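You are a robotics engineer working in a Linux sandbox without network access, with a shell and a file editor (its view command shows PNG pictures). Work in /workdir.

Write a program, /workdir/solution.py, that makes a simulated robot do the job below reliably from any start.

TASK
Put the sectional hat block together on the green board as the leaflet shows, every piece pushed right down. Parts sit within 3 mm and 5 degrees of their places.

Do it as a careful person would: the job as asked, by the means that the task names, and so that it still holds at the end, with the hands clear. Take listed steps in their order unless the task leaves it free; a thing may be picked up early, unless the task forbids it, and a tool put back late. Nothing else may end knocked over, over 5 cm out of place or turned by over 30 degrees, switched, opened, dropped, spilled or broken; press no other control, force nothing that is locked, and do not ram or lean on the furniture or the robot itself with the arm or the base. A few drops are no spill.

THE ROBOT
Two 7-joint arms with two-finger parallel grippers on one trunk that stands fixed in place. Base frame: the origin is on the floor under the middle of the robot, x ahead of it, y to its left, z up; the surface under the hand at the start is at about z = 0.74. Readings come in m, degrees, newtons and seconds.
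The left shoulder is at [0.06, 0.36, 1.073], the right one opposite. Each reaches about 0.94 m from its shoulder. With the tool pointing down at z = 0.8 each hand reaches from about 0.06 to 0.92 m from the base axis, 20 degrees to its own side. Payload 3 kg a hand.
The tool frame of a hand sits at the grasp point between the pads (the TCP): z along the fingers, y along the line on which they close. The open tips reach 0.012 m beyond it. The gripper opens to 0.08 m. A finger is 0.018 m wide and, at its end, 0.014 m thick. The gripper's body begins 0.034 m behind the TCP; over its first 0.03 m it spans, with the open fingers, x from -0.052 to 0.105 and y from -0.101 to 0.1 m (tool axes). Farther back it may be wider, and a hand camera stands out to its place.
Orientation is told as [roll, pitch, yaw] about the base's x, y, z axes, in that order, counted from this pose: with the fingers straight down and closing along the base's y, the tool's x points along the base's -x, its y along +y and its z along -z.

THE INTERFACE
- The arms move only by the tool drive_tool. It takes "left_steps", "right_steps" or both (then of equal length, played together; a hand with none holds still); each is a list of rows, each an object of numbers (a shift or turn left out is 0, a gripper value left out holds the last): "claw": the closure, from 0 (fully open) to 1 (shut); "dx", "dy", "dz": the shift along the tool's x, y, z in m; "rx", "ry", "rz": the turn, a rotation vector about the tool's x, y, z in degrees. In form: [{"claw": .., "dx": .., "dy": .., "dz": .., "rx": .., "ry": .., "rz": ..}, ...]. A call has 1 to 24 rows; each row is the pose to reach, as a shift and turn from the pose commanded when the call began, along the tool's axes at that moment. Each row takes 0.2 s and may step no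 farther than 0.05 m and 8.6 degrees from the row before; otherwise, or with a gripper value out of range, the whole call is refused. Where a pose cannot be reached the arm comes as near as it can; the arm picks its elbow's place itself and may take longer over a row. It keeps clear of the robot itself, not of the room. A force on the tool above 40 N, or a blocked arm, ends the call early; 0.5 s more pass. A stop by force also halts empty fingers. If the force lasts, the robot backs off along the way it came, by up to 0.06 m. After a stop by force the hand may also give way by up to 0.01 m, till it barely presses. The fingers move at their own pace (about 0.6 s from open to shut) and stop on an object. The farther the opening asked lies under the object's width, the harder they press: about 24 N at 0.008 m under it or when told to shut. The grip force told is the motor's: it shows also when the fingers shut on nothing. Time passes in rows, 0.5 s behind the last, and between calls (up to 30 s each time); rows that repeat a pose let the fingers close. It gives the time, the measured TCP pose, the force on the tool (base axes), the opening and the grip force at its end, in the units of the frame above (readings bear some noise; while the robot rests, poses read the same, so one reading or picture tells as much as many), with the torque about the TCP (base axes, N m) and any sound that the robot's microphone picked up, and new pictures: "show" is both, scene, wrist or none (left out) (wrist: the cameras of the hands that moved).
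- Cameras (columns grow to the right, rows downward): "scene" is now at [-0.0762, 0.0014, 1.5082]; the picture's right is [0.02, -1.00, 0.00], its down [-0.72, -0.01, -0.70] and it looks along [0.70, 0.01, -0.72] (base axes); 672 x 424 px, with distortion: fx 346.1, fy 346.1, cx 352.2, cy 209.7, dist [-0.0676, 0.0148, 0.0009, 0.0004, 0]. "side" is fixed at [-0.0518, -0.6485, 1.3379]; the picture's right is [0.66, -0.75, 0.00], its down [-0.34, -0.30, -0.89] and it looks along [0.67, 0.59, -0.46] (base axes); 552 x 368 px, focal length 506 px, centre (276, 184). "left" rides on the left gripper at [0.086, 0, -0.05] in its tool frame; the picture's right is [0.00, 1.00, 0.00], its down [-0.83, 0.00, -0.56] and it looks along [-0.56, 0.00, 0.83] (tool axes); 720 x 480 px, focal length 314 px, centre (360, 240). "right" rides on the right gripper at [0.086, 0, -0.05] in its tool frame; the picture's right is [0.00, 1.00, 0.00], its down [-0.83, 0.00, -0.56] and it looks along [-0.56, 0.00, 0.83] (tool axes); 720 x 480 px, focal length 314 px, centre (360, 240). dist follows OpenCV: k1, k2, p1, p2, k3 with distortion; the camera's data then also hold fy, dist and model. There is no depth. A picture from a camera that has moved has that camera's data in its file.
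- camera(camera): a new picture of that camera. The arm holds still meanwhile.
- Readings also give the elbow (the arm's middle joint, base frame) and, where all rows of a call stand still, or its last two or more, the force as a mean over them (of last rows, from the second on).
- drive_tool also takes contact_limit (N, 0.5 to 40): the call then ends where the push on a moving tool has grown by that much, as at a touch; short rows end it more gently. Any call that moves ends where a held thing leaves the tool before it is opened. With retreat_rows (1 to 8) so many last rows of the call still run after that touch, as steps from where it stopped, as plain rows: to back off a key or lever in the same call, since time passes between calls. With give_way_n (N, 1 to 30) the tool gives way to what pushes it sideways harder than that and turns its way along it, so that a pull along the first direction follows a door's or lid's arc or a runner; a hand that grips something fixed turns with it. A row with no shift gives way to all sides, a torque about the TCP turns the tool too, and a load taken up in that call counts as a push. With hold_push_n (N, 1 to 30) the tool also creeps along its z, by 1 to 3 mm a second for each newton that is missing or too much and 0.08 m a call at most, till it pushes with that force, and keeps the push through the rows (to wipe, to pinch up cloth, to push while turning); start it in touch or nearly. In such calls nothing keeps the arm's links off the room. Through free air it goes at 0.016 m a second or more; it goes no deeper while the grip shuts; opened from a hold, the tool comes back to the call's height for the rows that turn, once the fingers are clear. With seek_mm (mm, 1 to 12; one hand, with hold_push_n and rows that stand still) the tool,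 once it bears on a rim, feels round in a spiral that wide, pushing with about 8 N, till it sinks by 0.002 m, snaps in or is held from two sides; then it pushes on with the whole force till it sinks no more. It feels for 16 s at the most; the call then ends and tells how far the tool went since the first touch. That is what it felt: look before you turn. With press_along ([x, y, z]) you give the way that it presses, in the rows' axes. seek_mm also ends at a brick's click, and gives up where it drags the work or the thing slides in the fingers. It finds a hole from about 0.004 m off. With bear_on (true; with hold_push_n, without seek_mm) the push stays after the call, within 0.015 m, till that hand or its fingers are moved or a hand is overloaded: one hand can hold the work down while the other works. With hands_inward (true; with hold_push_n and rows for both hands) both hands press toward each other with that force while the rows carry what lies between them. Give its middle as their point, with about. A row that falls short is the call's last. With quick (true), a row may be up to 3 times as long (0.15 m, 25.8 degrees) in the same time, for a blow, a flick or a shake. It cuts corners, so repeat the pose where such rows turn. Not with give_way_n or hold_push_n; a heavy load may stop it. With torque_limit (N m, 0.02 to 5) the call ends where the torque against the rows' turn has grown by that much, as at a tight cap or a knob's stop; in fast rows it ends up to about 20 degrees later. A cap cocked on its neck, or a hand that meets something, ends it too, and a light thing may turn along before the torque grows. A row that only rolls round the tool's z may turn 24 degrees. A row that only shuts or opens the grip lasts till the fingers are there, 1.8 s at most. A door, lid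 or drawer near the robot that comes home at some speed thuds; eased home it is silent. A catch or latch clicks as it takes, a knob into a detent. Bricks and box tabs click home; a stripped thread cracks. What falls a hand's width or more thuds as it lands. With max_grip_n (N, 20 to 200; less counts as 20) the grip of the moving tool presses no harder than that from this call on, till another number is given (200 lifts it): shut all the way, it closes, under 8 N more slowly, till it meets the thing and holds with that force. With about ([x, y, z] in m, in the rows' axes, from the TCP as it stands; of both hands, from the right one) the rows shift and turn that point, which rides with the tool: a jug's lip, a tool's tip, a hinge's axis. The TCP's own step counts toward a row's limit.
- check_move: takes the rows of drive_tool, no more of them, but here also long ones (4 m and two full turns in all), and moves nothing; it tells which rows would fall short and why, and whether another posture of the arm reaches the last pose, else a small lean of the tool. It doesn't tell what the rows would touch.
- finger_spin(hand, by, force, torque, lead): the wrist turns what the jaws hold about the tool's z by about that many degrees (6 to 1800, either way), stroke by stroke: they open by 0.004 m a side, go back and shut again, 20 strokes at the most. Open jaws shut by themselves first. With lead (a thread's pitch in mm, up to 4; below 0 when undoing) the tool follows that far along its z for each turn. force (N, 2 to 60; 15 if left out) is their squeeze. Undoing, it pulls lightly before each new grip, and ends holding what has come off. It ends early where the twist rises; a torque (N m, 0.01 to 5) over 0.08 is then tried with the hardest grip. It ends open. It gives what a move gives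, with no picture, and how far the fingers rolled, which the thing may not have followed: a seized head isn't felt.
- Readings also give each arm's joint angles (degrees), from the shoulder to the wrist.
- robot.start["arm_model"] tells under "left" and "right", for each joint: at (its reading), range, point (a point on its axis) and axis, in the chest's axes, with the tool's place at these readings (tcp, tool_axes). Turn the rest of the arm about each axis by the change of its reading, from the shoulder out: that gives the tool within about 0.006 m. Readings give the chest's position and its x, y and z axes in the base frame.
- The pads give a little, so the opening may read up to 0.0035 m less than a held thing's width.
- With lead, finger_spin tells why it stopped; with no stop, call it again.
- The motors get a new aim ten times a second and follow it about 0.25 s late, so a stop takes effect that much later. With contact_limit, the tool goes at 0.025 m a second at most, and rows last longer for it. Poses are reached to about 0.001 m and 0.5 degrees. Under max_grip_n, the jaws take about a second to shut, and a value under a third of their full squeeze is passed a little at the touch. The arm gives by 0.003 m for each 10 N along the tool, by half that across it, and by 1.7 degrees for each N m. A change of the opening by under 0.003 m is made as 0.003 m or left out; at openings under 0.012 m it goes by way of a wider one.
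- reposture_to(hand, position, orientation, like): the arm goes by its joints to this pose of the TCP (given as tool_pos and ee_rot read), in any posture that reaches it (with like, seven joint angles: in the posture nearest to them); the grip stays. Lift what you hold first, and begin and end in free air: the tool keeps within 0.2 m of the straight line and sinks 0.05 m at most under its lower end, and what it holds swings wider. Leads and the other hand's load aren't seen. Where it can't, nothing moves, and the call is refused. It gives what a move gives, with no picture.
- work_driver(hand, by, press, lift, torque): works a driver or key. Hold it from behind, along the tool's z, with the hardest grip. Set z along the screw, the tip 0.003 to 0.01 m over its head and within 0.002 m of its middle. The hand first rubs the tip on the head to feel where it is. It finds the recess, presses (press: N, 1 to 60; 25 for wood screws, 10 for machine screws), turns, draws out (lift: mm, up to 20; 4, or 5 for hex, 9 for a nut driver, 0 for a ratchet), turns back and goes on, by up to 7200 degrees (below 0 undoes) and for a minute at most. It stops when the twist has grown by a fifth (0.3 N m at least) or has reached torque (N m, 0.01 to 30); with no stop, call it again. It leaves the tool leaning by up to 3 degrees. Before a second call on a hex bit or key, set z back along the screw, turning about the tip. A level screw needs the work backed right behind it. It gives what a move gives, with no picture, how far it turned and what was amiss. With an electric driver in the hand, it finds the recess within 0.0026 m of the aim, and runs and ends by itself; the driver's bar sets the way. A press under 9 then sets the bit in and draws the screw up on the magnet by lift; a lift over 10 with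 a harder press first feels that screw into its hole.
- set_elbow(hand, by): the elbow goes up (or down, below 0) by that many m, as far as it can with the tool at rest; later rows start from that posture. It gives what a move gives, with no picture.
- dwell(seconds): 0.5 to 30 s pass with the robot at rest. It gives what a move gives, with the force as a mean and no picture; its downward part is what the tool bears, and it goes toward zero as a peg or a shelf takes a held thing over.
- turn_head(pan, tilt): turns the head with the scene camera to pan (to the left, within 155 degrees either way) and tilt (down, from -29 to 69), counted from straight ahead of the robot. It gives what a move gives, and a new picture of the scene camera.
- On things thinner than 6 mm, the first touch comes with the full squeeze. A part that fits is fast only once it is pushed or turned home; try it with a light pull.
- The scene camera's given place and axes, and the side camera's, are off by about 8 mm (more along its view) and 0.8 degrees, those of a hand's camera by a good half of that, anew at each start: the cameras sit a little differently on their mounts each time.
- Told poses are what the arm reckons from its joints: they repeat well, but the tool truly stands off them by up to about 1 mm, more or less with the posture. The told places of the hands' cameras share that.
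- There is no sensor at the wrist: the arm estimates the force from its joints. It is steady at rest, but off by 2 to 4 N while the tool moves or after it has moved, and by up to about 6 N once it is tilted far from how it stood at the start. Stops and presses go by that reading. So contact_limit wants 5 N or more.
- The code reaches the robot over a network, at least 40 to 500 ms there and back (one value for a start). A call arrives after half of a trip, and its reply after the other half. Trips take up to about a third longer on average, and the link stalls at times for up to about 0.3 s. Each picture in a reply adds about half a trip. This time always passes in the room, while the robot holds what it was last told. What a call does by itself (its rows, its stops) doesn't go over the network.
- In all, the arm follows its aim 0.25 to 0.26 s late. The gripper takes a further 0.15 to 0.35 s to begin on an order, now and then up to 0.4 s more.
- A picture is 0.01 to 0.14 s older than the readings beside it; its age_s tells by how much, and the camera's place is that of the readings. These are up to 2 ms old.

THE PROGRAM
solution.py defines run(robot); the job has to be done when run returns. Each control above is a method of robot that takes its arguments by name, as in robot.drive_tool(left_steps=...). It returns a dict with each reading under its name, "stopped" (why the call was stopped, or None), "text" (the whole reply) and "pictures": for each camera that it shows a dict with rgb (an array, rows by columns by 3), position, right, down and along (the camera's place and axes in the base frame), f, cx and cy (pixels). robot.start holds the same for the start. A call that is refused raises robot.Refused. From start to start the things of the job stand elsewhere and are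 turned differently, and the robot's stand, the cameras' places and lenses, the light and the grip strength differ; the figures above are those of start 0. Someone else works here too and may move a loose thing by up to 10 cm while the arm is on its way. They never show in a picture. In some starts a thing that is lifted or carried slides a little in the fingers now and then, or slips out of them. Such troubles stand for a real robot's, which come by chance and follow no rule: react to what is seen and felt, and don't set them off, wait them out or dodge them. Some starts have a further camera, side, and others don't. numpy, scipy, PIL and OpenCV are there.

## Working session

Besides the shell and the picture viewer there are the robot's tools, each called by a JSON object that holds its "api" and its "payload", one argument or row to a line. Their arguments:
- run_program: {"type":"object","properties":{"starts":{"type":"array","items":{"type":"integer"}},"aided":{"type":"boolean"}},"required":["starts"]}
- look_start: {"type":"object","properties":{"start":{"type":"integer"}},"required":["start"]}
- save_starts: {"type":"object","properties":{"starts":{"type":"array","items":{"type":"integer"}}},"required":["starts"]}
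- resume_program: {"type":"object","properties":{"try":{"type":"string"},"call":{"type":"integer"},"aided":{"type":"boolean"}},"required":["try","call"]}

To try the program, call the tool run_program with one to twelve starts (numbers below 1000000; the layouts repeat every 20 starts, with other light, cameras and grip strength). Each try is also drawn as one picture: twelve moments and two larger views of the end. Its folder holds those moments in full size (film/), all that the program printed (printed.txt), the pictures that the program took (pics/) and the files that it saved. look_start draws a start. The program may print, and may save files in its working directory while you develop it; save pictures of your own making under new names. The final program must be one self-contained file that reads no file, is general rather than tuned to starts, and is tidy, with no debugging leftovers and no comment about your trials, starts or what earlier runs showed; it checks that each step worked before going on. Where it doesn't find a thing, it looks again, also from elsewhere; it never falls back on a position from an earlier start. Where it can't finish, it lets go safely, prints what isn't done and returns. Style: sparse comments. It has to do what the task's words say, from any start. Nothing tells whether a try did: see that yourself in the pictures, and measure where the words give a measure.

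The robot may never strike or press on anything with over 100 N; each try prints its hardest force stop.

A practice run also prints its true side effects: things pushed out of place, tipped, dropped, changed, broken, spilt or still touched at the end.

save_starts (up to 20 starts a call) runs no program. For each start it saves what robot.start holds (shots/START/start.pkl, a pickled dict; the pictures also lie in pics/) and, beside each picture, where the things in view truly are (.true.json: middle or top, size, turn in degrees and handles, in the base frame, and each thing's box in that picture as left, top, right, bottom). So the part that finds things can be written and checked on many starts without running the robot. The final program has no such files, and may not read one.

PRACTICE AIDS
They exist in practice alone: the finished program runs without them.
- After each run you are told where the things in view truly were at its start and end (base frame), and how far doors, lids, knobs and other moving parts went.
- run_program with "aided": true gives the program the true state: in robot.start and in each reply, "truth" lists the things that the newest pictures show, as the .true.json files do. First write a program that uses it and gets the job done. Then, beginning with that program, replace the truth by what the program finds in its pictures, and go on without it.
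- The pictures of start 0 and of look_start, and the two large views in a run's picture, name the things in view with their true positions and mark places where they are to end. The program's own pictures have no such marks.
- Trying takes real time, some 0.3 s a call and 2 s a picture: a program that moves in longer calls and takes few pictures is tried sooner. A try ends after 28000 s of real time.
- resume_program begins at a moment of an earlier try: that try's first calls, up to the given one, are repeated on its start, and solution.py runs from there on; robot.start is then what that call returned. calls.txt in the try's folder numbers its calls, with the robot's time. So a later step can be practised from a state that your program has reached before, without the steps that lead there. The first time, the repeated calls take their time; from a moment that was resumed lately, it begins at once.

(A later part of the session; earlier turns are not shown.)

```bash
cd /workdir && cat src/f_arm.py
```

```text
class Trouble(Exception):
    """A step did not work out."""


class Mishap(Trouble):
    """A piece has fallen, which says little against the plan."""


LEGS = np.array([np.interp(range(73), (0, 14, 58, 72), weights) for weights in np.eye(4)]).T
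ASIDES = np.array([np.zeros(6)] + [np.r_[apply(turn(z=heading), (-length, 0, 0)), 0, 0, 0]
                                   for heading in range(0, 360, 30) for length in (0.05, 0.11, 0.19)])


class Arm:
    def __init__(self, robot, side):
        self.robot, self.side = robot, side
        self.sign = 1 if side == "left" else -1
        self.mount = np.eye(4)
        self.balance = 1.0
        self.board = None
        self.load = None
        self.stopped = None
        self.avoided = []
        self.read(robot.start)
        self.camera = inverse(self.pose) @ View(robot.start["pictures"][side]).told
        self.shoulder = np.add(robot.start["chest position"], robot.start["arm_model"][side]["point"][0])
        self.rest = shift(0.36, 0.48 * self.sign, 1.02) @ stance()

    def read(self, reply):
        roll, pitch, yaw = reply[self.side + "_ee_rot"]
        self.pose = self.aim = shift(*reply[self.side + "_tool_pos"]) @ stance(yaw, pitch, roll)
        self.force = np.array(reply[self.side + "_force"])
        self.opening = reply[self.side + "_opening"]
        self.joints = reply[self.side + "_joint angles"]
        self.reply = reply

    def strain(self, poses):
        """A cost that grows as the arm nears its full stretch, its tightest fold or the end of its last joint."""
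        axis = poses[..., :3, 2]
        back = self.shoulder - poses[..., :3, 3] + 0.207 * axis
        toward = unit(back - dots(back, axis)[..., None] * axis)
        stretch = np.linalg.norm(back - 0.088 * toward, axis=-1)
        spin = np.degrees(np.arctan2(dots(toward, poses[..., :3, 1]), dots(toward, poses[..., :3, 0])))
        spin = np.abs(wrap(spin + 45 * self.sign))
        cost = (np.maximum(np.maximum(stretch - 0.685, 0.23 - stretch), 0) / 0.012) ** 2 + (np.maximum(spin - 120, 0) / 16) ** 2
        for pose in self.avoided:
            cost = cost + 8 * (np.abs((poses - pose) / [0.15, 0.15, 0.15, 0.12]).max((-1, -2)) < 1)
        return np.where((stretch < 0.713) & (stretch > 0.17) & (spin < 152), cost, np.inf)

    def angles(self, pose):
        """Yaw and lean, with the yaw on the branch that the last joint can reach."""
        lean = unit(np.cross(pose[:3, 2], UP)) * tilt_of(pose @ TOOL_DOWN)
        yaw = yaw_of(turn(*-lean) @ pose @ TOOL_DOWN)
        x, y = pose[:2, 3] - self.shoulder[:2]
        middle = np.degrees(np.arctan2(y, x)) - 45 * self.sign
        return np.array([middle + wrap(yaw - middle), *lean[:2]])

    def drive(self, poses, opening=None, **options):
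        """Plays the poses as rows; tells whether they ran through without a stop."""
        for first in range(0, len(poses), 24):
            batch, back = poses[first:first + 24], inverse(self.aim)
            rows = [dict(zip(("dx", "dy", "dz", "rx", "ry", "rz"), untwist(back @ p).tolist())) for p in batch]
            if opening is not None:
                for row in rows:
                    row["claw"] = float(np.clip(1 - opening / 0.08, 0, 1))
            self.read(self.robot.drive_tool(**{self.side + "_steps": rows}, **options))
            self.stopped = None if "left the tool" in str(self.reply["stopped"]) else self.reply["stopped"]
            self.check_load()
            if self.stopped or not self.is_at(batch[-1]):
                break
            if self.is_at(batch[-1], 0.002, 1.0):
                self.aim = batch[-1] @ twist(0.3 * untwist(inverse(batch[-1]) @ self.pose))
        return not self.stopped

    def check_load(self):
        if self.load and self.reply[self.side + "_gripper_force"] < 8:
            self.read(self.robot.dwell(seconds=1.5))
        if self.load and self.opening < self.load.width / 2:
            (piece, held, _), self.load = self.load, None
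            piece.pose = self.pose @ held
            raise Mishap(f"the {piece.shape.name} slipped out of the fingers")

    def coordinates(self, pose):
        return np.r_[pose[:3, 3], self.angles(pose)]

    def line(self, goal, step):
        return poses_along([self.coordinates(self.aim), self.coordinates(goal)], step)

    def is_at(self, goal, within=0.005, degrees=2.0):
        return is_near(self.pose, goal, within, degrees)

    def move(self, goal, step=0.03, opening=None, **options):
        """Goes straight to the goal; tells whether it arrived."""
        for _ in range(3):
            if not self.drive(self.line(goal, step), opening, **options):
                return False
            if self.is_at(goal):
                return True
        return False

    def go(self, goal, step=0.03, opening=None, **options):
        if not self.move(goal, step, opening, **options):
            self.fail(goal)

    def fail(self, goal):
        self.avoided.append(goal)
        raise Trouble(f"the {self.side} hand did not get through: {self.stopped or 'out of reach'}")

    def lift_elbow(self):
        """Long moves let the elbow wander sideways; this brings it back up."""
        x, y, _ = unit((self.pose[:3, 3] - 0.207 * self.pose[:3, 2] - self.shoulder) * [1, 1, 0])
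        if abs(np.dot(self.reply[self.side + "_elbow"] - self.shoulder, [-y, x, 0])) > 0.06:
            self.read(self.robot.set_elbow(hand=self.side, by=0.3))

    def is_twisted(self):
        return abs(self.joints[2]) > 55 or not self.load and (abs(self.joints[4]) > 110 or self.joints[5] < 0)

    def park(self, relief):
        """Goes to the resting place and takes the arm's natural posture there."""
        if not self.is_at(self.rest, 0.02, 10):
            try:
                self.travel(relief, self.rest)
            except Trouble:
                self.move(moved(self.pose, max(1.0 - self.pose[2, 3], 0) * UP))
                if self.pose[2, 3] < 0.9:
                    raise
        for offset in ((0, 0, 0), (0, 0, 0.1), (0.1, -0.08 * self.sign, 0.05), (0, 0, 0)):
            if self.is_at(self.rest, 0.11, 10) and abs(self.joints[2]) < 20 and not self.is_twisted():
                break
            with suppress(self.robot.Refused):
                self.read(self.robot.reposture_to(hand=self.side, position=(self.rest[:3, 3] + offset).tolist(),
                                                  orientation=[0, 0, 0], like=[-20, -40, 0, 160, 0, 65, -20]))

    def rise(self, height):
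        self.go(shift(z=height) @ self.aim, 0.015)

    def grip(self, opening):
        self.drive([self.aim] * 2, opening)

    def look(self):
        view = View(self.robot.camera(camera=self.side)["pictures"][self.side], self.mount, self.balance)
        view.tool = view.told @ inverse(self.camera)
        for corners in finger_corners(self.opening):
            grown = corners + 0.0015 * np.sign(corners - corners.mean(0))
            view.solids.append((hull_planes(grown), view.tool))
            cv2.fillConvexPoly(view.fingers, cv2.convexHull(view.project(apply(view.tool, grown)).astype(np.int32)), 1)
        return view

    def viewpoint(self, relief, target, distance, yaw, pitch):
        """A free and reachable tool pose, near the wished yaw and pitch, that looks at the target."""
        sight = np.array([-np.sin(np.radians(22)), 0, np.cos(np.radians(22))])
        offsets = np.array(list(product(range(-180, 180, 15), range(-30, 31, 10), (0, 0.05, 0.1))))
        poses = np.array([shift(*target) @ stance(yaw + a, pitch + b)
                          @ shift(*(-(distance + c) * sight - self.camera[:3, 3])) for a, b, c in offsets])
        cost = ((offsets / [30, 12, 0.04]) ** 2).sum(1) + self.strain(poses)
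        cost[(relief.clearance(poses, hand_points(0.08)) < 0.012) | (poses[:, 2, 3] < TABLE_Z + 0.11)] = np.inf
        return poses[cost.argmin()] if np.isfinite(cost.min()) else None

    def fingertips(self, relief, spots):
        """The best tool pose for touching the first spot with the closed fingertips and going on through
        the others, and its cost."""
        offsets = np.array(list(product(range(-180, 180, 15), range(-36, 37, 6))))
        yaw = self.angles(self.pose)[0]
        tools = np.array([shift(z=0.009 * abs(np.sin(np.radians(b)))) @ stance(yaw + a, b) @ shift(z=-0.012) for a, b in offsets])
        cost = ((offsets / [120, 12]) ** 2).sum(1)
        for spot in spots:
            cost += self.strain(moved(tools, spot)) / len(spots)
            cost[relief.clearance(moved(tools, spot), HAND_POINTS[HAND_POINTS[:, 2] < 0]) < 0.003] = np.inf
        return cost.min(), moved(tools[cost.argmin()], spots[0])

    def routes(self, relief, goal, points, asides):
        """Ways to the goal in three legs, of which the middle one turns the hand, and their costs; asides tell
        where the legs meet. A load stays low, and is best kept off other things and off the table's edges."""
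        first, last = self.coordinates(self.pose), self.coordinates(goal)
        stops = LEGS @ np.array([[first, first + a, last + b, last] for a, b in asides])
        turns = np.array([leaning(*angles) for angles in stops[0, :, 3:]])
        level = stops[..., 2] - relief.clearance(moved(turns, stops[..., :3]), points, bool(self.load)) + 0.02
        steps = np.linalg.norm(np.diff(stops, axis=1) * [1, 1, 0, 0.001, 0.001, 0.001], axis=-1)
        if self.load:
            along = np.pad(steps.cumsum(1), ((0, 0), (1, 0)))
            level[:, -1] = last[2]
            stops[..., 2] = (level[:, None] - 3 * np.maximum(np.abs(along[:, None] - along[..., None]) - 0.035, 0)).max(-1)
        else:
            stops[..., 2] = np.maximum(stops[..., 2], level.max(1, keepdims=True))
        poses = moved(turns, stops[..., :3])
        steps = np.c_[stops[:, 0, 2] - first[2], np.hypot(steps, np.diff(stops[..., 2]))]
        harm = 0.1 + (relief.fall_risk(poses @ self.load.held, self.load.piece.shape) if self.load else 0)
        return stops, (steps * harm).sum(1) + 0.02 * np.minimum(self.strain(poses), 100).mean(1)

    def route(self, relief, goal, opening):
        points = hand_points(0.08 if opening else self.opening)
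        if self.load:
            points = np.vstack([points, apply(self.load.held, self.load.piece.shape.skin)])
        choices, best = ASIDES if self.load else ASIDES[:4], [ASIDES[0], ASIDES[3]]
        for end in (0, 1, 0):
            asides = np.array([best] * len(choices))
            asides[:, end] = choices
            best = asides[self.routes(relief, goal, points[::3], asides)[1].argmin()]
        return self.routes(relief, goal, points, [best])[0][0]

    def travel(self, relief, goal, opening=None):
        """Goes up as far as it must, across and down."""
        for _ in range(4):
            if self.is_at(goal):
                break
            stops = self.route(relief, goal, opening)
            if stops[0, 2] > self.pose[2, 3] + 0.002:
                self.rise(stops[0, 2] - self.pose[2, 3])
            poses = poses_along([self.coordinates(self.aim), *stops[1:], self.coordinates(goal)], 0.02 if self.load else 0.03)
            for batch in np.array_split(poses, len(poses) // 24 + 1):
                arrived = self.drive(batch, opening) and self.is_at(batch[-1])
                self.lift_elbow()
                if not arrived:
                    break
            if self.stopped:
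                break
        if self.stopped or not self.is_at(goal):
            self.fail(goal)
```

```bash
cd /workdir && cat src/h_job.py
```

```text
class Bench:
    """What is known of the board and the pieces, and the looking that it takes."""

    def __init__(self, robot):
        self.robot = robot
        self.arms = [Arm(robot, "left"), Arm(robot, "right")]
        self.board = None
        self.pieces = []
        self.slots = []
        self.searches = 0

    def relief(self, without=None):
        return Relief(self.board, [p for p in self.pieces if p is not without], self.slots)

    def solids(self, without=None):
        return [solid for p in self.pieces if p is not without for solid in p.solids()]

    def seated(self):
        return [p for p in self.pieces if p.seat is not None]

    def loose(self, shape):
        return [p for p in self.pieces if p.shape is shape and p.seat is None]

    def open_seats(self, shape):
        return [seat for seat in shape.seats if all(p.shape is not shape or p.seat != seat for p in self.pieces)]

    def missing(self):
        """The kinds of the pieces whose places are not known, the most distinct first."""
        return [shape for shape in (END, LONG_BRIM, SHORT_BRIM, SIDE, SLIP, WEDGE)
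                for _ in shape.seats[sum(p.shape is shape for p in self.pieces):]]

    def nearest_arm(self, place):
        return min(self.arms, key=lambda arm: np.linalg.norm(arm.shoulder[:2] - place))

    def use(self, arm):
        """Clears the way for one arm."""
        for other in self.arms:
            if other is not arm or other.is_twisted():
                other.park(self.relief(other.load and other.load.piece))

    def look_around(self, arm, target, distance, wishes):
        self.use(arm)
        relief, views = self.relief(), []
        for yaw, pitch in wishes:
            pose = arm.viewpoint(relief, target, distance, yaw * arm.sign, pitch)
            if pose is not None:
                arm.travel(relief, pose, 0.08)
                views.append(arm.look())
        return views

    def find_board(self):
        """Finds the board with the head camera, measures it with each hand's camera and surveys the pieces."""
        for arm in self.arms:
            arm.move(moved(arm.pose, max(1.04 - arm.pose[2, 3], 0) * UP))
            arm.move(arm.rest)
        for pan, tilt in ((0, 46), (15, 55), (-15, 38), (0, 62)):
            view = View(self.robot.turn_head(pan=pan, tilt=tilt)["pictures"]["scene"])
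            score, self.board = search_board(view, (0.35, -0.4), (0.9, 0.4))
            log("scene", round(score, 2), fmt(self.board))
            with suppress(Trouble):
                for arm in self.arms:
                    if arm.board is None and score > 0.3:
                        self.measure_board(arm)
                        self.survey(arm)
            if all(arm.board is not None for arm in self.arms):
                self.board = self.arms[-1].board
                return
        raise Trouble("the board is nowhere to be seen")

    def measure_board(self, arm):
        views = self.look_around(arm, self.board[:3, 3], 0.3, [(0, 0)])
        score, board = search_board(views[0], self.board[:2, 3] - 0.08, self.board[:2, 3] + 0.08) if views else (0, None)
        if score < 0.25:
            raise Trouble(f"the {arm.side} hand does not see the board")
        self.board = board
        views += self.look_around(arm, board[:3, 3], 0.25, [(0, -15), (-75, 10), (-150, 12)])
        mount, board, share = calibrate(views, board)
        log(arm.side, mm(untwist(mount)), fmt(board), round(score, 2), round(share, 2))
        if share < 0.45:
            raise Trouble(f"the {arm.side} hand's pictures of the board do not agree")
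        self.board, arm.board, arm.mount, arm.balance = board, board, mount, table_tint(views, board)

    def survey(self, arm):
        views = []
        for aside, wishes in ((0.28, [(-150, 15), (-75, 15), (0, 15)]), (0.44, [(45, 5), (-30, 20), (-105, 15)])):
            views += self.look_around(arm, self.board[:3, 3] + [-0.05, aside * arm.sign, 0.03], 0.32, wishes)
        self.detect(views, self.board[:2, 3] + [-0.05, 0.36 * arm.sign], 0.3, False, 0.45)

    def scan(self, place):
        """Searches the surroundings of a place, and takes a closer look at what is unclear."""
        wishes = [(45, 10), (-30, 25), (-100, 25), (-165, 20), (-60, -20)]
        views = self.look_around(self.nearest_arm(place), np.r_[place, TABLE_Z + 0.03], 0.28, wishes)
        for hint in self.detect(views, place, 0.2, True, 0.65):
            if self.missing():
                wishes = [(70, 5), (10, 10), (-50, 10), (-110, 10), (-170, 5), (0, -25)]
                self.detect(self.look_around(self.nearest_arm(hint[:2]), hint, 0.21, wishes), hint[:2], 0.13, True, 0.42)

    def search(self, place):
        """Scans a place, then more and more of the table until all pieces are found."""
        self.scan(place)
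        grid = apply(self.board, box_corners((-0.2, 0), (-0.42, -0.21, 0, 0.21, 0.42), [0]))[:, :2]
        for spot in sorted(grid, key=lambda spot: np.linalg.norm(spot - place)):
            if self.missing():
                self.scan(spot)
        self.searches += bool(self.missing())

    def detect(self, views, middle, reach, tumbled, enough):
        """Forgets loose pieces that have left their places and finds the missing ones; returns the places
        of finds that have too little support."""
        if len(views) < 3:
            return []
        hints = []
        for piece in [p for p in self.pieces if p.seat is None and np.abs(p.core()[:2] - middle).max() < reach]:
            if sum(view.contains(view.project(piece.core()), 40) for view in views) >= 3:
                if fit_piece(piece.shape, piece.pose, views, NUDGED, (0.003, 0.002), self.solids(piece))[1] < 0.35:
                    log("  forget", piece.shape.name, fmt(piece.pose))
                    self.pieces.remove(piece)
        hull = Hull(views, self.board, middle - reach, middle + reach)
        for piece in self.pieces:
            hull.erase(piece)
        for shape in self.missing():
            seats = [seat_pose(self.board, shape, seat) for seat in self.open_seats(shape)]
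            seats = [seat for seat in seats if np.abs(seat[:2, 3] - middle).max() < reach]
            pose, support = locate(shape, hull, views, self.solids(), self.relief() if tumbled else None, seats)
            if support > enough:
                self.pieces.append(Piece(shape, pose))
                hull.erase(self.pieces[-1])
                self.found(self.pieces[-1], support, views)
            elif support > 0.33:
                hints.append(apply(pose, shape.core))
                log("  hint", shape.name, fmt(pose), round(support, 2))
        slots = [p.pose for p in self.loose(SLIP) if p.stands()]
        self.slots = slots if len(slots) >= len(self.slots) else self.slots
        return hints


class Job(Bench):
    def __init__(self, robot):
        super().__init__(robot)
        self.piece = None
        self.last_seen = None
        self.presses, self.drags = Counter(), Counter()

    def plan(self, shape):
        """The next move for a kind of piece; one that has fallen comes first."""
        loose, seats, plans = self.loose(shape), self.open_seats(shape), {}
        for piece in loose:
            planner = Planner(self.arms, self.board, self.relief(piece), piece)
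            plans.update({(piece, seat): planner.plan(seat) for seat in seats})
        pairings = [[plans[pair] for pair in zip(loose, order)] for order in permutations(seats)]
        pairing = min(pairings, key=lambda pairing: sum(min(plan.cost, 200) for plan in pairing))
        return min(pairing, key=lambda plan: (plan.piece.stands(), plan.cost))

    def pick(self, plan):
        arm, piece, shape = plan.arm, plan.piece, plan.piece.shape
        grasp = shape.grasps[plan.grasp]
        tool, away = grasp @ SKEWS[plan.skew], way_out(piece.pose @ grasp)
        self.use(arm)
        relief, backs = self.relief(), np.arange(0.01, 0.15, 0.004)
        room = relief.clearance(moved(piece.pose @ tool, np.outer(backs, away))[:, None], hand_points(np.array([0, 0.03, 0.06, 0.08])))
        back = backs[np.argmax(np.minimum(room.min(1), 0.009))]
        arm.travel(relief, moved(piece.pose @ tool, (back + 0.08) * away), 0.08)
        views, pose = [], piece.pose
        for extra in (0.08, 0.005):
            arm.go(moved(pose @ tool, (back + extra) * away))
            views.append(arm.look())
            pose = self.refit(piece, views)
        piece.pose = pose
        self.take(arm, piece, plan.grasp, plan.skew, back * away)

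    def refit(self, piece, views, hands=()):
        """The pose of a piece that is about to be taken."""
        others, frame = [*self.solids(piece), *hands], shift(*piece.core())
        spread = FLAT if piece.rests() else NUDGED
        pose, _ = fit_piece(piece.shape, piece.pose, views, spread, (0.005, 0.003, 0.0015, 0.001), others, frame)
        _, support = fit_piece(piece.shape, pose, views[-1:], spread, (0.002, 0.001), others, frame)
        log("  pre", mm(untwist(inverse(piece.pose) @ pose)), round(support, 2))
        if support < 0.27:
            raise Trouble(f"the {piece.shape.name} is no longer in its place")
        return pose

    def take(self, arm, piece, grasp, skew, offset):
        """Slides the fingers over the piece from the offset and closes them."""
        shape, width = piece.shape, piece.shape.widths[grasp]
        tool = piece.pose @ shape.grasps[grasp] @ SKEWS[skew]
        arm.go(moved(tool, offset), opening=width + finger_room(skew))
        arm.grip(width + finger_room(skew))
        arm.go(tool, 0.005, contact_limit=12)
        arm.grip(0)
        if not max(width - 0.005, 0.003) < arm.opening < width + 0.003:
            arm.avoided.append(tool)
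            raise Trouble(f"the fingers did not close on the {shape.name}")
        view = arm.look()
        pose, support = fit_piece(shape, view.tool @ SKEWS[skew] @ inverse(view.tool) @ piece.pose, [view],
                                  (0.0007, 0.003, 0.0007, 0.7, 0.5, 3), (0.003, 0.002, 0.001, 0.001), self.solids(piece), view.tool)
        log("  shut", mm(untwist(inverse(piece.pose) @ pose)), round(support, 2), arm.opening)
        arm.load = Load(piece, inverse(view.tool) @ pose, arm.opening)

    def side_views(self, arm):
        """A picture of what one hand holds, taken by the other hand and told in the first one's frame."""
        other, (piece, held, _) = self.arms[arm is self.arms[0]], arm.load
        relief = self.relief(piece)
        parts = [box_corners(*box) for box in HAND_BOXES] + finger_corners(arm.opening)
        for corners in parts:
            relief.add(corners, arm.pose, 0.02)
        pose = other.viewpoint(relief, apply(arm.pose @ held, piece.shape.core), 0.34, -90 * other.sign, -25)
        if pose is None:
            return []
        other.travel(relief, pose, 0.08)
        view = other.look()
        other.park(relief)
        view.pose = arm.board @ inverse(other.board) @ view.pose
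        view.solids += [(hull_planes(corners), arm.pose) for corners in parts]
        return [view]

    def refit_load(self, arm, side_views=()):
        """Looks how the piece sits in the fingers now, for it may have slid or swung between the pads."""
        piece, held, width = arm.load
        view = arm.look()
        views, others = [view, *side_views], self.solids(piece)

        def refined(pose):
            return fit_piece(piece.shape, pose, views, (0.004, 0.0005, 0.004, 1, 4, 1), (0.005, 0.003, 0.002, 0.001), others, view.tool)

        pose, support = fit_piece(piece.shape, view.tool @ held, views, (0.0007, 0.0004, 0.0007, 0.7, 1.5, 0.7),
                                  (0.002, 0.001, 0.001), others, view.tool)
        other, better = pose, support
        for angles in ((0,), (-8, 8), (-16, 16), (-24, 24)):
            fits = [refined(view.tool @ shift(x, 0, z) @ turn(y=angle) @ held)
                    for x, z, angle in product((-0.008, 0, 0.008), (0, 0.008, 0.016, 0.024), angles)]
            best, score = refined(max(fits, key=lambda found: found[1])[0])
            if score > better + 0.002 * angles[-1]:
                other, better = best, score
            if better > 0.6:
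                break
        log("  held", mm(untwist(inverse(view.tool) @ pose @ inverse(held))), round(support, 2),
            mm(untwist(inverse(view.tool) @ other @ inverse(held))), round(better, 2), "SLID" * int(better > support + 0.08))
        arm.load = Load(piece, inverse(view.tool) @ (other if better > support + 0.08 else pose), width)
        self.check_held(arm, view)
        return view

    def hand_over(self, plan):
        giver, taker, piece, shape = plan.arm, plan.ending.arm, plan.piece, plan.piece.shape
        relief = self.relief(piece)
        giver.travel(relief, plan.air @ inverse(giver.load.held))
        view = self.refit_load(giver)
        piece.pose = view.tool @ giver.load.held
        tools = piece.pose @ shape.grasps
        gaps = hands_gap(view.tool, giver.load.width, tools, shape.widths)
        cost = plan.ending.costs + pose_costs(taker, tools) + np.maximum(0.01 - gaps, 0) / 0.002
        cost[(gaps < -0.001) | (tools[:, 1, 2] * taker.sign > 0)] = np.inf
        if np.isinf(cost.min()):
            raise Trouble(f"the {shape.name} cannot be handed over")
        grasp = cost.argmin()
        away = -tools[grasp, :3, 2]
        log("  hand over", round(cost.min(), 1), "gap %.1f" % (gaps[grasp] * 1e3), taker.angles(tools[grasp]).round())
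        taker.travel(relief, moved(tools[grasp], 0.1 * away), 0.08)
        try:
            taker.go(moved(tools[grasp], 0.06 * away), 0.015)
            piece.pose = self.refit(piece, [taker.look()], view.solids)
            self.take(taker, piece, grasp, 0, 0.05 * away)
            giver.load = None
        finally:
            free = giver if taker.load else taker
            free.grip(free.opening + 0.012)
            free.go(free.aim @ shift(z=-0.1), 0.01)
            free.park(relief)
        self.refit_load(taker)
        self.use(taker)

    def line_up(self, ending, hover):
        """Brings the piece to the hovering pose by sight; returns its goal as the last picture shows it."""
        arm, goal = ending.arm, ending.goal
        for _ in range(3):
            edge_on = ending.seat is not None and arm.load.piece.shape is SLIP
            view = self.refit_load(arm, self.side_views(arm) if edge_on else ())
            if ending.seat is not None:
                board, support = fit_board(arm.board, [view], (0.001, 0.001, 0.0003, 0.05, 0.05, 0.3), (0.003, 0.002, 0.001),
                                           self.seated(), Piece(arm.load.piece.shape, view.tool @ arm.load.held).solids())
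                log("  board", mm(untwist(inverse(arm.board) @ board)), round(support, 2))
                goal = board @ inverse(arm.board) @ ending.goal if support > 0.3 else ending.goal
            tool = hover @ goal @ inverse(arm.load.held)
            aligned = arm.is_at(tool, 0.003, 2.5)
            arm.go(tool)
            if aligned:
                break
        return goal

    def lower(self, ending, relief, goal, hover, attempt):
        """Lowers the piece into its place; tells whether it went down."""
        arm, shape, grip = ending.arm, ending.arm.load.piece.shape, inverse(ending.arm.load.held)
        early = release_height(relief, goal @ grip, arm.load.width)
        if shape is SLIP and ending.seat is not None:
            ways = sorted((slip_way(goal, rock, early, 0.8 * attempt) for rock in (-1, 1)), key=lambda way: arm.strain(way @ grip).sum())
            way = ways[attempt % 2 if np.isfinite(arm.strain(ways[1] @ grip).sum()) else 0]
            arm.go(way[0] @ grip, 0.01)
        else:
            start, level = hover[:3, 3], shape.entry[1]
            stops = [start] + [(*start[:2], level), (0, 0, level)] * int(start[:2].any()) + [(0, 0, early or -0.001)]
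            way = moved(goal, polyline(stops, 24))

        def is_down():
            height = (arm.pose @ arm.load.held)[2, 3] - goal[2, 3]
            log("  down early %.1f" % (early * 1e3), mm(untwist(inverse(goal) @ arm.pose @ arm.load.held)), st(arm))
            return height < min(early + 0.004, shape.drop + 0.003)

        arm.drive([pose @ grip for pose in way], contact_limit=15)
        if ending.seat is None:
            return True
        if attempt and shape is not SLIP and not is_down():
            arm.drive([arm.aim] * 2, hold_push_n=10, seek_mm=2 + 2 * attempt, press_along=(-arm.aim[2, :3]).tolist())
        return is_down()

    def deliver(self, ending):
        arm, goal = ending.arm, ending.goal
        piece, shape = arm.load.piece, arm.load.piece.shape
        relief = self.relief(piece)
        above = max(-relief.clearance(goal, shape.skin), release_height(relief, goal @ inverse(arm.load.held), arm.load.width))
        if ending.seat is not None and shape in (WEDGE, SLIP):
            above = max(above, CROWN_HEIGHT)
        hover = shift(*goal[:2, 0] * shape.entry[0] * (ending.seat is not None), above + 0.018)
        arm.travel(relief, hover @ goal @ inverse(arm.load.held))
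        for attempt in range(4):
            goal = self.line_up(ending, hover)
            if self.lower(ending, relief, goal, hover, attempt):
                break
            arm.rise(hover[2, 3] + goal[2, 3] - (arm.pose @ arm.load.held)[2, 3])
        else:
            raise Trouble(f"the {shape.name} did not go down")
        width, arm.load = arm.load.width, None
        arm.grip(width + ({WEDGE: 0.0012, SLIP: 0.003}.get(shape, 0.008) if ending.seat is not None else 0.008))
        piece.pose = ending.goal
        arm.rise(max(0.024 + apply(goal, shape.corners)[:, 2].max() - arm.pose[2, 3], 0.01))

    def set_down(self, arm):
        """Puts what the hand holds on the free table, upright if it can."""
        piece, held, width = arm.load
        relief, shape = self.relief(piece), piece.shape
        under_hand = shift(z=-apply(stance() @ held, shape.corners)[:, 2].min()) @ stance() @ held
        goals = np.array([spot @ pose for pose in (np.eye(4), under_hand) for spot in free_spots(self.board, relief, shape)])
        if len(goals):
            tools = goals @ inverse(held)
            cost = pose_costs(arm, tools) + tilt_of(goals) + 1000 * release_height(relief, tools, width)
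            if np.isfinite(cost.min()):
                return self.deliver(Ending(arm, goals[cost.argmin()], None, None))
        raise Trouble(f"there is no room for the {shape.name}")

    def let_go(self, arm):
        """Lowers what the hand holds onto whatever is under it."""
        piece, held, width = arm.load
        height = apply(arm.pose @ held, piece.shape.corners)[:, 2].min() - TABLE_Z
        arm.move(moved(arm.pose, -height * UP), 0.005, contact_limit=10)
        piece.pose, arm.load = arm.pose @ held, None
        arm.grip(width + 0.01)
        arm.rise(0.08)

    def press(self, arm, piece, seat):
        """Pushes the piece down with the closed fingertips; tells how far it still stands proud."""
        shape = piece.shape
        x = {LONG_BRIM: 0.0945, SHORT_BRIM: 0.1085, END: 0.052, SIDE: 0.044}.get(shape, shape.radius)
        relief = self.relief()
        cost, tool = arm.fingertips(relief, apply(arm.board @ turn(z=seat), [(x, 0, shape.height)]))
        if np.isinf(cost):
            raise Trouble(f"the {shape.name} is out of reach")
        arm.travel(relief, shift(z=0.026) @ tool)
        arm.grip(0)
        arm.move(shift(z=-0.003) @ tool, 0.004, contact_limit=15)
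        proud = arm.pose[2, 3] - tool[2, 3]
        log("  press", round(proud * 1e3, 1), st(arm))
        if proud > 0.002:
            arm.drive([arm.aim] * 15, hold_push_n=25)
            proud = arm.pose[2, 3] - tool[2, 3]
            log("  push", round(proud * 1e3, 1), st(arm))
        arm.rise(0.025)
        return proud

    def drag(self, piece):
        """Slides a piece that no hand can take toward the open table, with the closed fingertips on top of it."""
        relief = self.relief()
        self.drags[piece.shape] += 1
        for stroke in strokes(self.board, self.relief(piece), piece)[2 * (self.drags[piece.shape] - 1):24]:
            spot = drag_spot(relief, piece, unit(stroke))
            way = [spot + share * stroke - [0, 0, 0.015 * share * (not piece.rests())] for share in np.linspace(0, 1, 6)]
            cost, tool, arm = min(((*arm.fingertips(relief, way), arm) for arm in self.arms), key=lambda touch: touch[0])
            if cost < 20:
                break
        else:
            raise Trouble(f"no hand can get at the {piece.shape.name}")
        log("== drag", piece.shape.name, arm.side, stroke.round(3), round(cost, 1), "from", fmt(piece.pose))
        self.use(arm)
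        arm.travel(relief, shift(z=0.03) @ tool)
        arm.grip(0)
        arm.move(shift(z=-0.015) @ tool, 0.004, contact_limit=6)
        log("  touch %.1f" % ((arm.pose[2, 3] - tool[2, 3]) * 1e3), st(arm))
        arm.drive(arm.line(moved(arm.aim, stroke), 0.005), hold_push_n=6, press_along=(-arm.aim[2, :3]).tolist())
        log("  dragged", mm(untwist(inverse(tool) @ arm.pose)), st(arm))
        piece.pose = moved(piece.pose, stroke)
        arm.rise(0.04)

    def fit_in_seat(self, piece, goal, views, spread):
        fits = [fit_piece(piece.shape, goal @ shift(y=aside), views, spread, (0.003, 0.002, 0.0015), self.solids(piece))
                for aside in ((0, -0.005, 0.005) if piece.shape is WEDGE else (0,))]
        return max(fits, key=lambda found: found[1])

    def finish(self, arm, piece, seat, seen=False):
        """Presses the piece home and checks it by touch and by sight."""
        self.use(arm)
        self.presses[piece.shape, seat] += 1
        proud, goal = self.press(arm, piece, seat), seat_pose(arm.board, piece.shape, seat)
        views = self.look_around(arm, apply(goal, piece.shape.core), 0.2, [(arm.angles(arm.pose)[0] * arm.sign, 10)])
        pose, support = self.fit_in_seat(piece, goal, views, (0.002, 0.002, 0.0003, 0.1, 0.1, 2))
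        log("  inspect", mm(untwist(inverse(goal) @ pose)), round(support, 2))
        self.check_seated(Piece(piece.shape, goal), views)
        if abs(proud) > 0.0025 or not (seen or support > 0.3 and fits_seat(piece.shape, goal, pose)):
            raise Trouble(f"the {piece.shape.name} is not down in its place")
        piece.pose, piece.seat = goal, seat
        del self.presses[piece.shape, seat]

    def verify(self):
        """Looks the block over from several sides; a piece that is not in its seat counts as missing again."""
        arm = self.nearest_arm(self.board[:2, 3])
        views = self.look_around(arm, arm.board[:3, 3] + 0.04 * UP, 0.24, [(30, 10), (-45, 20), (-120, 20)])
        for piece in self.seated() if views else ():
            goal = seat_pose(arm.board, piece.shape, piece.seat)
            pose, support = self.fit_in_seat(piece, goal, views, (0.003, 0.003, 0.002, 1, 1, 2))
            log("  verify", piece.shape.name, piece.seat, mm(untwist(inverse(goal) @ pose)), round(support, 2))
            if support < 0.2 or not fits_seat(piece.shape, goal, pose, 0.004):
                self.pieces.remove(piece)
                self.last_seen = goal[:2, 3]

    def advance(self, shape):
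        """Makes one move toward seating a kind of piece."""
        if not self.loose(shape):
            raise Trouble(f"a {shape.name} is nowhere to be seen")
        for piece, seat in product(self.loose(shape), self.open_seats(shape)):
            goal = seat_pose(self.board, shape, seat)
            if fits_seat(shape, goal, piece.pose, shape.drop + 0.005) and self.presses[shape, seat] < 2:
                self.piece = piece
                return self.finish(self.nearest_arm(goal[:2, 3]), piece, seat, fits_seat(shape, goal, piece.pose))
        plan = self.plan(shape)
        self.piece = plan.piece
        if np.isinf(plan.cost):
            self.drag(plan.piece)
            return self.recover()
        self.describe(plan)
        self.pick(plan)
        if plan.air is not None:
            self.hand_over(plan)
        self.deliver(plan.ending)
        if plan.ending.seat is not None:
            self.finish(plan.ending.arm, plan.piece, plan.ending.seat)

    def free_hands(self):
        for arm in self.arms:
            if not arm.load and arm.pose[2, 3] < TABLE_Z + 0.12:
                if arm.opening > 0.003:
                    arm.grip(arm.opening + 0.01)
                away = way_out(arm.pose)
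                arm.go(moved(arm.aim, (TABLE_Z + 0.13 - arm.pose[2, 3]) * away / away[2]), 0.015)
        for arm in self.arms:
            if arm.load:
                with suppress(Trouble):
                    self.set_down(arm)
            if arm.load:
                self.let_go(arm)

    def recover(self, in_doubt=False):
        """Frees the hands, and looks anew for the piece that was in work and for any other that is missing."""
        self.free_hands()
        if in_doubt:
            self.verify()
        if self.piece:
            self.pieces.remove(self.piece)
            self.last_seen, self.piece = self.piece.core()[:2], None
        self.search(self.last_seen)

    def undone(self):
        return [shape for shape in LEAFLET_ORDER for _ in self.open_seats(shape)]

    def build(self):
        """Works through the leaflet, taking up each trouble as it comes, until the block has passed its check."""
        self.find_board()
        self.last_seen = self.board[:2, 3] + [-0.05, 0.4 if {LONG_BRIM, SHORT_BRIM} & set(self.missing()) else -0.4]
        troubles, unsure = Counter(), bool(self.missing())
        while self.undone():
            shape = self.undone()[0]
            try:
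                if unsure:
                    self.recover(troubles[shape] % 8 > 5)
                self.advance(self.undone()[0])
                self.piece, unsure = None, False
                if not self.undone():
                    self.verify()
                    if self.undone():
                        raise Trouble(f"a {self.undone()[0].name} is not in its place")
            except (Trouble, self.robot.Refused) as trouble:
                troubles[shape] += 1 if isinstance(trouble, Mishap) else 2
                unsure = True
                log("TROUBLE", trouble)
                if troubles[shape] > 24 or self.searches > 2:
                    raise

    def leave(self):
        """Puts down what is still held and clears the hands away."""
        with suppress(Trouble, self.robot.Refused):
            self.free_hands()
        for arm in self.arms if self.board is not None else ():
            with suppress(Trouble, self.robot.Refused):
                arm.park(self.relief())


def run(robot):
    job = Job(robot)
    try:
        job.build()
    except (Trouble, robot.Refused) as trouble:
        print(f"Stopped: {trouble}.")
    finally:
        job.leave()
    if job.undone():
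        print("Not in place: " + ", ".join(shape.name for shape in job.undone()) + ".")
    else:
        print("The hat block is together.")
```

```bash
cd /workdir && cat src/g_plan.py
```

```text
class Relief:
    """Heights of all that stands on the table, widened by a few millimetres."""
    CELL = 0.002
    GRID = plane_grid((0.0, -0.9), (1.2, 0.9), 0.0, CELL)

    def __init__(self, board, pieces, slots):
        self.board = board
        self.heights = furniture_height(board, self.GRID).astype(np.float32)
        length, width, thickness = BOARD_SIZE
        blocks = [(box_corners((-length / 2, length / 2), (-width / 2, width / 2), (-thickness, 0)), board)]
        blocks += [(box_corners((x - 0.004, x + 0.004), (y - 0.004, y + 0.004), (0, z)), board) for x, y, z in PEGS]
        blocks += [(box_corners((-0.016, 0.016), (-0.046, 0.046), (-SLOT_FLOOR, 0.017)), slot) for slot in slots]
        for corners, pose in blocks:
            self.fill(self.heights, corners, [hull_planes(corners)], pose)
        for piece in pieces:
            self.fill(self.heights, piece.shape.corners, piece.shape.solids, piece.pose)
        disc = cv2.getStructuringElement(cv2.MORPH_ELLIPSE, (5, 5))
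        self.heights = cv2.dilate(self.heights, disc)
        self.wider = cv2.dilate(self.heights, disc)

    def cells(self, points):
        index = ((points[..., :2] - self.GRID[0, 0, :2]) / self.CELL + 0.5).astype(int)
        return np.clip(index, 0, np.array(self.heights.shape) - 1)

    def add(self, corners, pose, margin):
        corners = corners + margin * np.sign(corners - corners.mean(0))
        for heights in (self.heights, self.wider):
            self.fill(heights, corners, [hull_planes(corners)], pose)

    def fill(self, heights, corners, solids, pose):
        cells = self.cells(apply(pose, corners))
        window = tuple(slice(a, b + 1) for a, b in zip(cells.min(0), cells.max(0)))
        for planes in solids:
            bottom, top = chords(planes @ inverse(pose), self.GRID[window], UP)
            heights[window] = np.maximum(heights[window], np.where(top > bottom, top, 0))

    def gaps(self, points, wide=False):
        cells = self.cells(points)
        return points[..., 2] - (self.wider if wide else self.heights)[cells[..., 0], cells[..., 1]]

    def clearance(self, poses, points, wide=False):
        """How far each pose could sink before one of its points touches something."""
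        return self.gaps(apply(poses, points), wide).min(-1)

    def fall_risk(self, poses, shape):
        """How bad it would be to lose a piece at each pose."""
        points = shape.skin[::5]
        height = apply(poses, points)[..., 2].min(-1) - TABLE_Z
        over_things = self.clearance(poses, points, True) < height - 0.003
        near_edge = np.clip(1.5 - edge_distance(self.board, poses[..., :3, 3]) / (0.05 + height), 0, 1)
        return 10 * height * (1 + 3 * over_things + 10 * near_edge)


# An ending holds a cost for each grasp; its seat is None where the piece is only set down on the table.
Ending = namedtuple("Ending", "arm goal seat costs")
# With a skew the hand comes askew and the piece turns into it; air is the piece's pose for a handover.
Plan = namedtuple("Plan", "cost piece arm grasp skew ending air", defaults=[None] * 5)
Load = namedtuple("Load", "piece held width")
SKEW_ANGLES = [(0, 0, 0)] + [(sign * x, 0, sign * z) for x, z in ((0, 15), (10, 0), (20, 0), (0, 28)) for sign in (1, -1)]
SKEWS = [turn(*angles) for angles in SKEW_ANGLES]


def cheapest(plans):
    return min(plans, key=lambda plan: plan.cost)


def slip_way(goal, rock, early=0.012, deeper=0.0):
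    """Poses in which a slip enters its gap edge first, which nudges the wedge to the middle, and then
    dips into the brim with one end (rock: 1 or -1) before the other. The table is in mm and degrees."""
    #       out  along  up  lean  rock
    table = [(7, 0, 81, 20, 0), (7, 0, 74.3, 20, 0), (-2, 0, 71.3, 20, 0), (-2, 0, 69, 10, 0), (-1.2, 0, 65, 0, 0),
             (0, 0, 46, 0, 0), (0, -4, 30, 0, 7), (0, -4, 16, 0, 7), (0, 5, 16, 0, 7), (0, 3, 15, 0, 0),
             (0, 2, 1000 * early, 0, 0)]
    table = np.array(table, float)
    table[1:4, 2] -= deeper
    steps = [np.interp(np.linspace(0, 10, 31), range(11), column) for column in table.T]
    corner = shift(-0.003, 0.071 * rock)
    return [goal @ shift(out / 1000, rock * along / 1000, up / 1000) @ corner @ turn(-rock * dip, -lean) @ inverse(corner)
            for out, along, up, lean, dip in zip(*steps)]


def way_out(tools):
    """The steepest direction in which the open fingers slide off a piece."""
    closing = tools[..., :3, 1]
    return unit(UP - closing * closing[..., 2:])


def finger_room(skew):
    return 0.012 + 0.0007 * np.linalg.norm(SKEW_ANGLES[skew])


def pose_costs(arm, tools):
    tilt = tilt_of(tools @ TOOL_DOWN)
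    return np.where(tilt < 64, (tilt / 25) ** 2 + arm.strain(tools), np.inf)


def pick_costs(arm, relief, shape, pose, skew=0):
    """What each grasp costs on a piece at the pose; the relief is without that piece."""
    tools = pose @ shape.grasps @ SKEWS[skew]
    cost = shape.costs / 2 + pose_costs(arm, tools) + 0.6 * np.linalg.norm(SKEW_ANGLES[skew])
    if skew:
        cost[shape.widths + finger_room(skew) > 0.085] = np.inf
        usable = np.nonzero(cost < 40)[0]
        cost[usable[hand_gap(apply(inverse(tools[usable]) @ pose, shape.skin[::2])) < 0]] = np.inf
    away = way_out(pose @ shape.grasps)
    checks = [(0, False, np.inf)] + [(back, False, np.inf) for back in (0.015, 0.04) if tilt_of(pose) > 3] + [(0, True, 1)]
    for back, wide, price in checks:
        usable = np.nonzero(cost < 40)[0]
        room = relief.clearance(moved(tools[usable], back * away[usable]), hand_points(shape.widths[usable] + finger_room(skew)), wide)
        cost[usable[room < 0.001]] += price
    return np.where(cost < 40, cost, np.inf)


def release_height(relief, tools, width):
    """How far above its place a piece has to be let go, for the hand to stay clear."""
    return np.maximum(0.001 - relief.clearance(tools, hand_points(width + 0.008)), 0)


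def seat_costs(arm, relief, shape, goal):
    tools = goal @ shape.grasps
    cost = shape.costs / 2 + pose_costs(arm, tools)
    if shape is SLIP:
        cost += np.min([arm.strain(np.array(slip_way(goal, rock))[::3, None] @ shape.grasps).max(0) for rock in (-1, 1)], 0)
    usable = np.isfinite(cost)
    early = release_height(relief, tools[usable], shape.widths[usable])
    cost[usable] += np.where(early > shape.drop, np.inf, early / 0.005)
    return cost


def free_spots(board, relief, shape):
    """Poses on the bare table in front of the board in which the piece has room around it."""
    reach = np.linalg.norm(shape.corners[:, :2], axis=1).max() + 0.02
    disc = plane_grid((-reach, -reach), (reach + 0.001, reach + 0.001), 0.001, 0.008).reshape(-1, 3)
    disc = disc[np.linalg.norm(disc[:, :2], axis=1) <= reach]
    spots = [shift(x, y, TABLE_Z) for x, y, _ in apply(board, box_corners(np.arange(-0.28, 0, 0.02), np.arange(-0.4, 0.41, 0.04), [0]))]
    spots = [spot for spot in spots if relief.clearance(spot, disc) > 0]
    wishes = apply(board, [(-0.22, y, 0) for y in (0, -0.15, 0.15)])
    return [min(spots, key=lambda spot: np.linalg.norm(spot[:3, 3] - wish)) @ turn(z=yaw)
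            for wish in wishes if spots for yaw in range(0, 360, 30)]


def strokes(board, relief, piece):
    """Level shifts of a piece, first those that rub on nothing and end in the open in front of the board."""
    points = apply(piece.pose, piece.shape.skin[::3])
    around = np.array([apply(turn(z=heading), (1, 0, 0)) for heading in range(0, 360, 15)])

    def overlap(offsets):
        return np.clip(-relief.gaps(points + offsets[..., None, :]) - 0.002, 0, 0.05).mean((-1, -2))

    shifts = np.vstack([length * around for length in (0.03, 0.06, 0.1)])
    rub = overlap(shifts[:, None] * np.linspace(0.2, 1, 5)[:, None])
    crowd = overlap(shifts[:, None] + np.vstack([0.02 * around[::3], 0.045 * around[::2]]))
    ends = piece.core() + shifts
    away = np.linalg.norm((ends - apply(board, (-0.22, 0, 0)))[:, :2], axis=1)
    return shifts[np.argsort(300 * rub + 50 * crowd + away + 10 * np.maximum(0.09 - edge_distance(board, ends), 0))]


def drag_spot(relief, piece, ahead):
    """Where the fingertips go to draw a piece ahead: just behind its middle, or behind its ridge if it leans."""
    skin = apply(piece.pose, piece.shape.skin) - piece.core()
    back = min(0.012, 0.2 * np.ptp(skin[:, 2]))
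    if not piece.rests():
        in_line = skin[np.abs(skin @ np.cross(UP, ahead)) < 0.012]
        back = max(back, 0.014 - in_line[in_line[:, 2].argmax()] @ ahead)
    spot = piece.core() - back * ahead
    return spot - relief.gaps(spot + box_corners((-0.007, 0.007), (-0.007, 0.007), [0])).min() * UP


def hands_gap(first, first_width, second, second_width):
    """How far two hands on one piece keep apart, also while one of them comes or goes."""
    relative = inverse(first) @ second
    first_width, second_width = first_width + 0.01, second_width + 0.01
    return np.minimum(hand_gap(apply(relative, hand_points(second_width)), first_width),
                      hand_gap(apply(inverse(relative), hand_points(first_width)), second_width))


class Planner:
    """Finds the cheapest next move for one loose piece: straight to a seat, by way of the table,
    or from hand to hand."""

    def __init__(self, arms, board, relief, piece):
        self.arms, self.board, self.relief, self.piece, self.shape = arms, board, relief, piece, piece.shape
        self.taking = {arm: np.array([pick_costs(arm, relief, self.shape, piece.pose, skew) for skew in range(len(SKEWS))])
                       for arm in arms}
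        self.spots = None

    def plan(self, seat):
        goals = [(arm, seat_pose(arm.board, self.shape, seat + flip))
                 for arm in self.arms for flip in ((0, 180) if self.shape is WEDGE else (0,))]
        endings = [Ending(arm, goal, seat, seat_costs(arm, self.relief, self.shape, goal)) for arm, goal in goals]
        least = min(ending.costs.min() for ending in endings)
        plan = cheapest(map(self.with_one_hand, endings))
        if plan.cost > least + 6 and self.shape is not SLIP:
            endings += self.table_endings(endings)
            plan = cheapest(map(self.with_one_hand, endings))
        if plan.cost > least + 30:
            plan = cheapest([plan, *(self.with_handover(arm, endings) for arm in self.arms)])
        return plan

    def table_endings(self, seatings):
        if self.spots is None:
            self.spots = [(spot, {arm: pick_costs(arm, self.relief, self.shape, spot) for arm in self.arms})
                          for spot in free_spots(self.board, self.relief, self.shape)]
        return [Ending(arm, spot, None, there[arm] + 5 + min((there[end.arm] + end.costs).min() for end in seatings))
                for spot, there in self.spots for arm in self.arms]

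    def with_one_hand(self, ending):
        cost = self.taking[ending.arm] + ending.costs
        skew, grasp = np.unravel_index(cost.argmin(), cost.shape)
        return Plan(cost.min(), self.piece, ending.arm, grasp, skew, ending)

    def with_handover(self, giver, endings):
        grasps, widths = self.shape.grasps, self.shape.widths
        endings = [ending for ending in endings if ending.arm is not giver]
        onward = np.array([ending.costs for ending in endings])
        cost = self.taking[giver].min(0)[:, None] + onward.min(0) + self.shape.costs[:, None] / 2
        between = np.degrees(np.arccos(np.clip(grasps[:, :3, 2] @ grasps[:, :3, 2].T, -1, 1)))
        cost[(between < 50) | (between > 125)] = np.inf
        pairs = np.argsort((cost + (between / 50) ** 2).ravel())[:min(np.isfinite(cost).sum(), 30000)]
        plans = [Plan(np.inf, self.piece)]
        for start in range(0, len(pairs), 500):
            first, second = np.unravel_index(pairs[start:start + 500], cost.shape)
            gaps = hands_gap(grasps[first], widths[first], grasps[second], widths[second])
            for a, b, gap in zip(first[gaps > 0.001], second[gaps > 0.001], gaps[gaps > 0.001]):
                ending = endings[onward[:, b].argmin()]
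                extra, air = self.meeting(giver, a, ending.arm, b)
                extra += 15 + max(0.01 - gap, 0) / 0.002
                plans.append(Plan(cost[a, b] + extra, self.piece, giver, a, self.taking[giver][:, a].argmin(), ending, air))
            if sum(np.isfinite(plan.cost) for plan in plans) > 150:
                break
        return cheapest(plans)

    def meeting(self, giver, first, taker, second):
        """The piece's best pose in the air for two grasps, each hand coming from its own side, and its cost."""
        tools = self.shape.grasps[[first, second]]
        up, left = -unit(tools[0, :3, 2] + tools[1, :3, 2]), giver.sign * unit(tools[1, :3, 2] - tools[0, :3, 2])
        frame = shift(*tools[:, :3, 3].mean(0))
        frame[:3, :3] = np.column_stack([np.cross(left, up), left, up])
        poses = MEETINGS @ inverse(frame)
        cost = MEETING_COSTS.copy()
        for arm, tool in zip((giver, taker), tools):
            cost += pose_costs(arm, poses @ tool)
        for k in np.argsort(cost)[:np.isfinite(cost).sum()]:
            if min(self.relief.clearance(poses[k] @ tools, hand_points(0.08)).min(),
                   self.relief.clearance(poses[k], self.shape.skin)) > 0.02:
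                return cost[k], poses[k]
        return np.inf, None


MEETING_GRID = box_corners((0.42, 0.48), (0.87, 0.92), range(-45, 46, 15))
MEETINGS = np.array([flat_pose(x, 0, z, yaw) for x, z, yaw in MEETING_GRID])
MEETING_COSTS = (((MEETING_GRID - [0.42, 0.87, 0]) / [0.1, 0.05, 25]) ** 2).sum(1)
```

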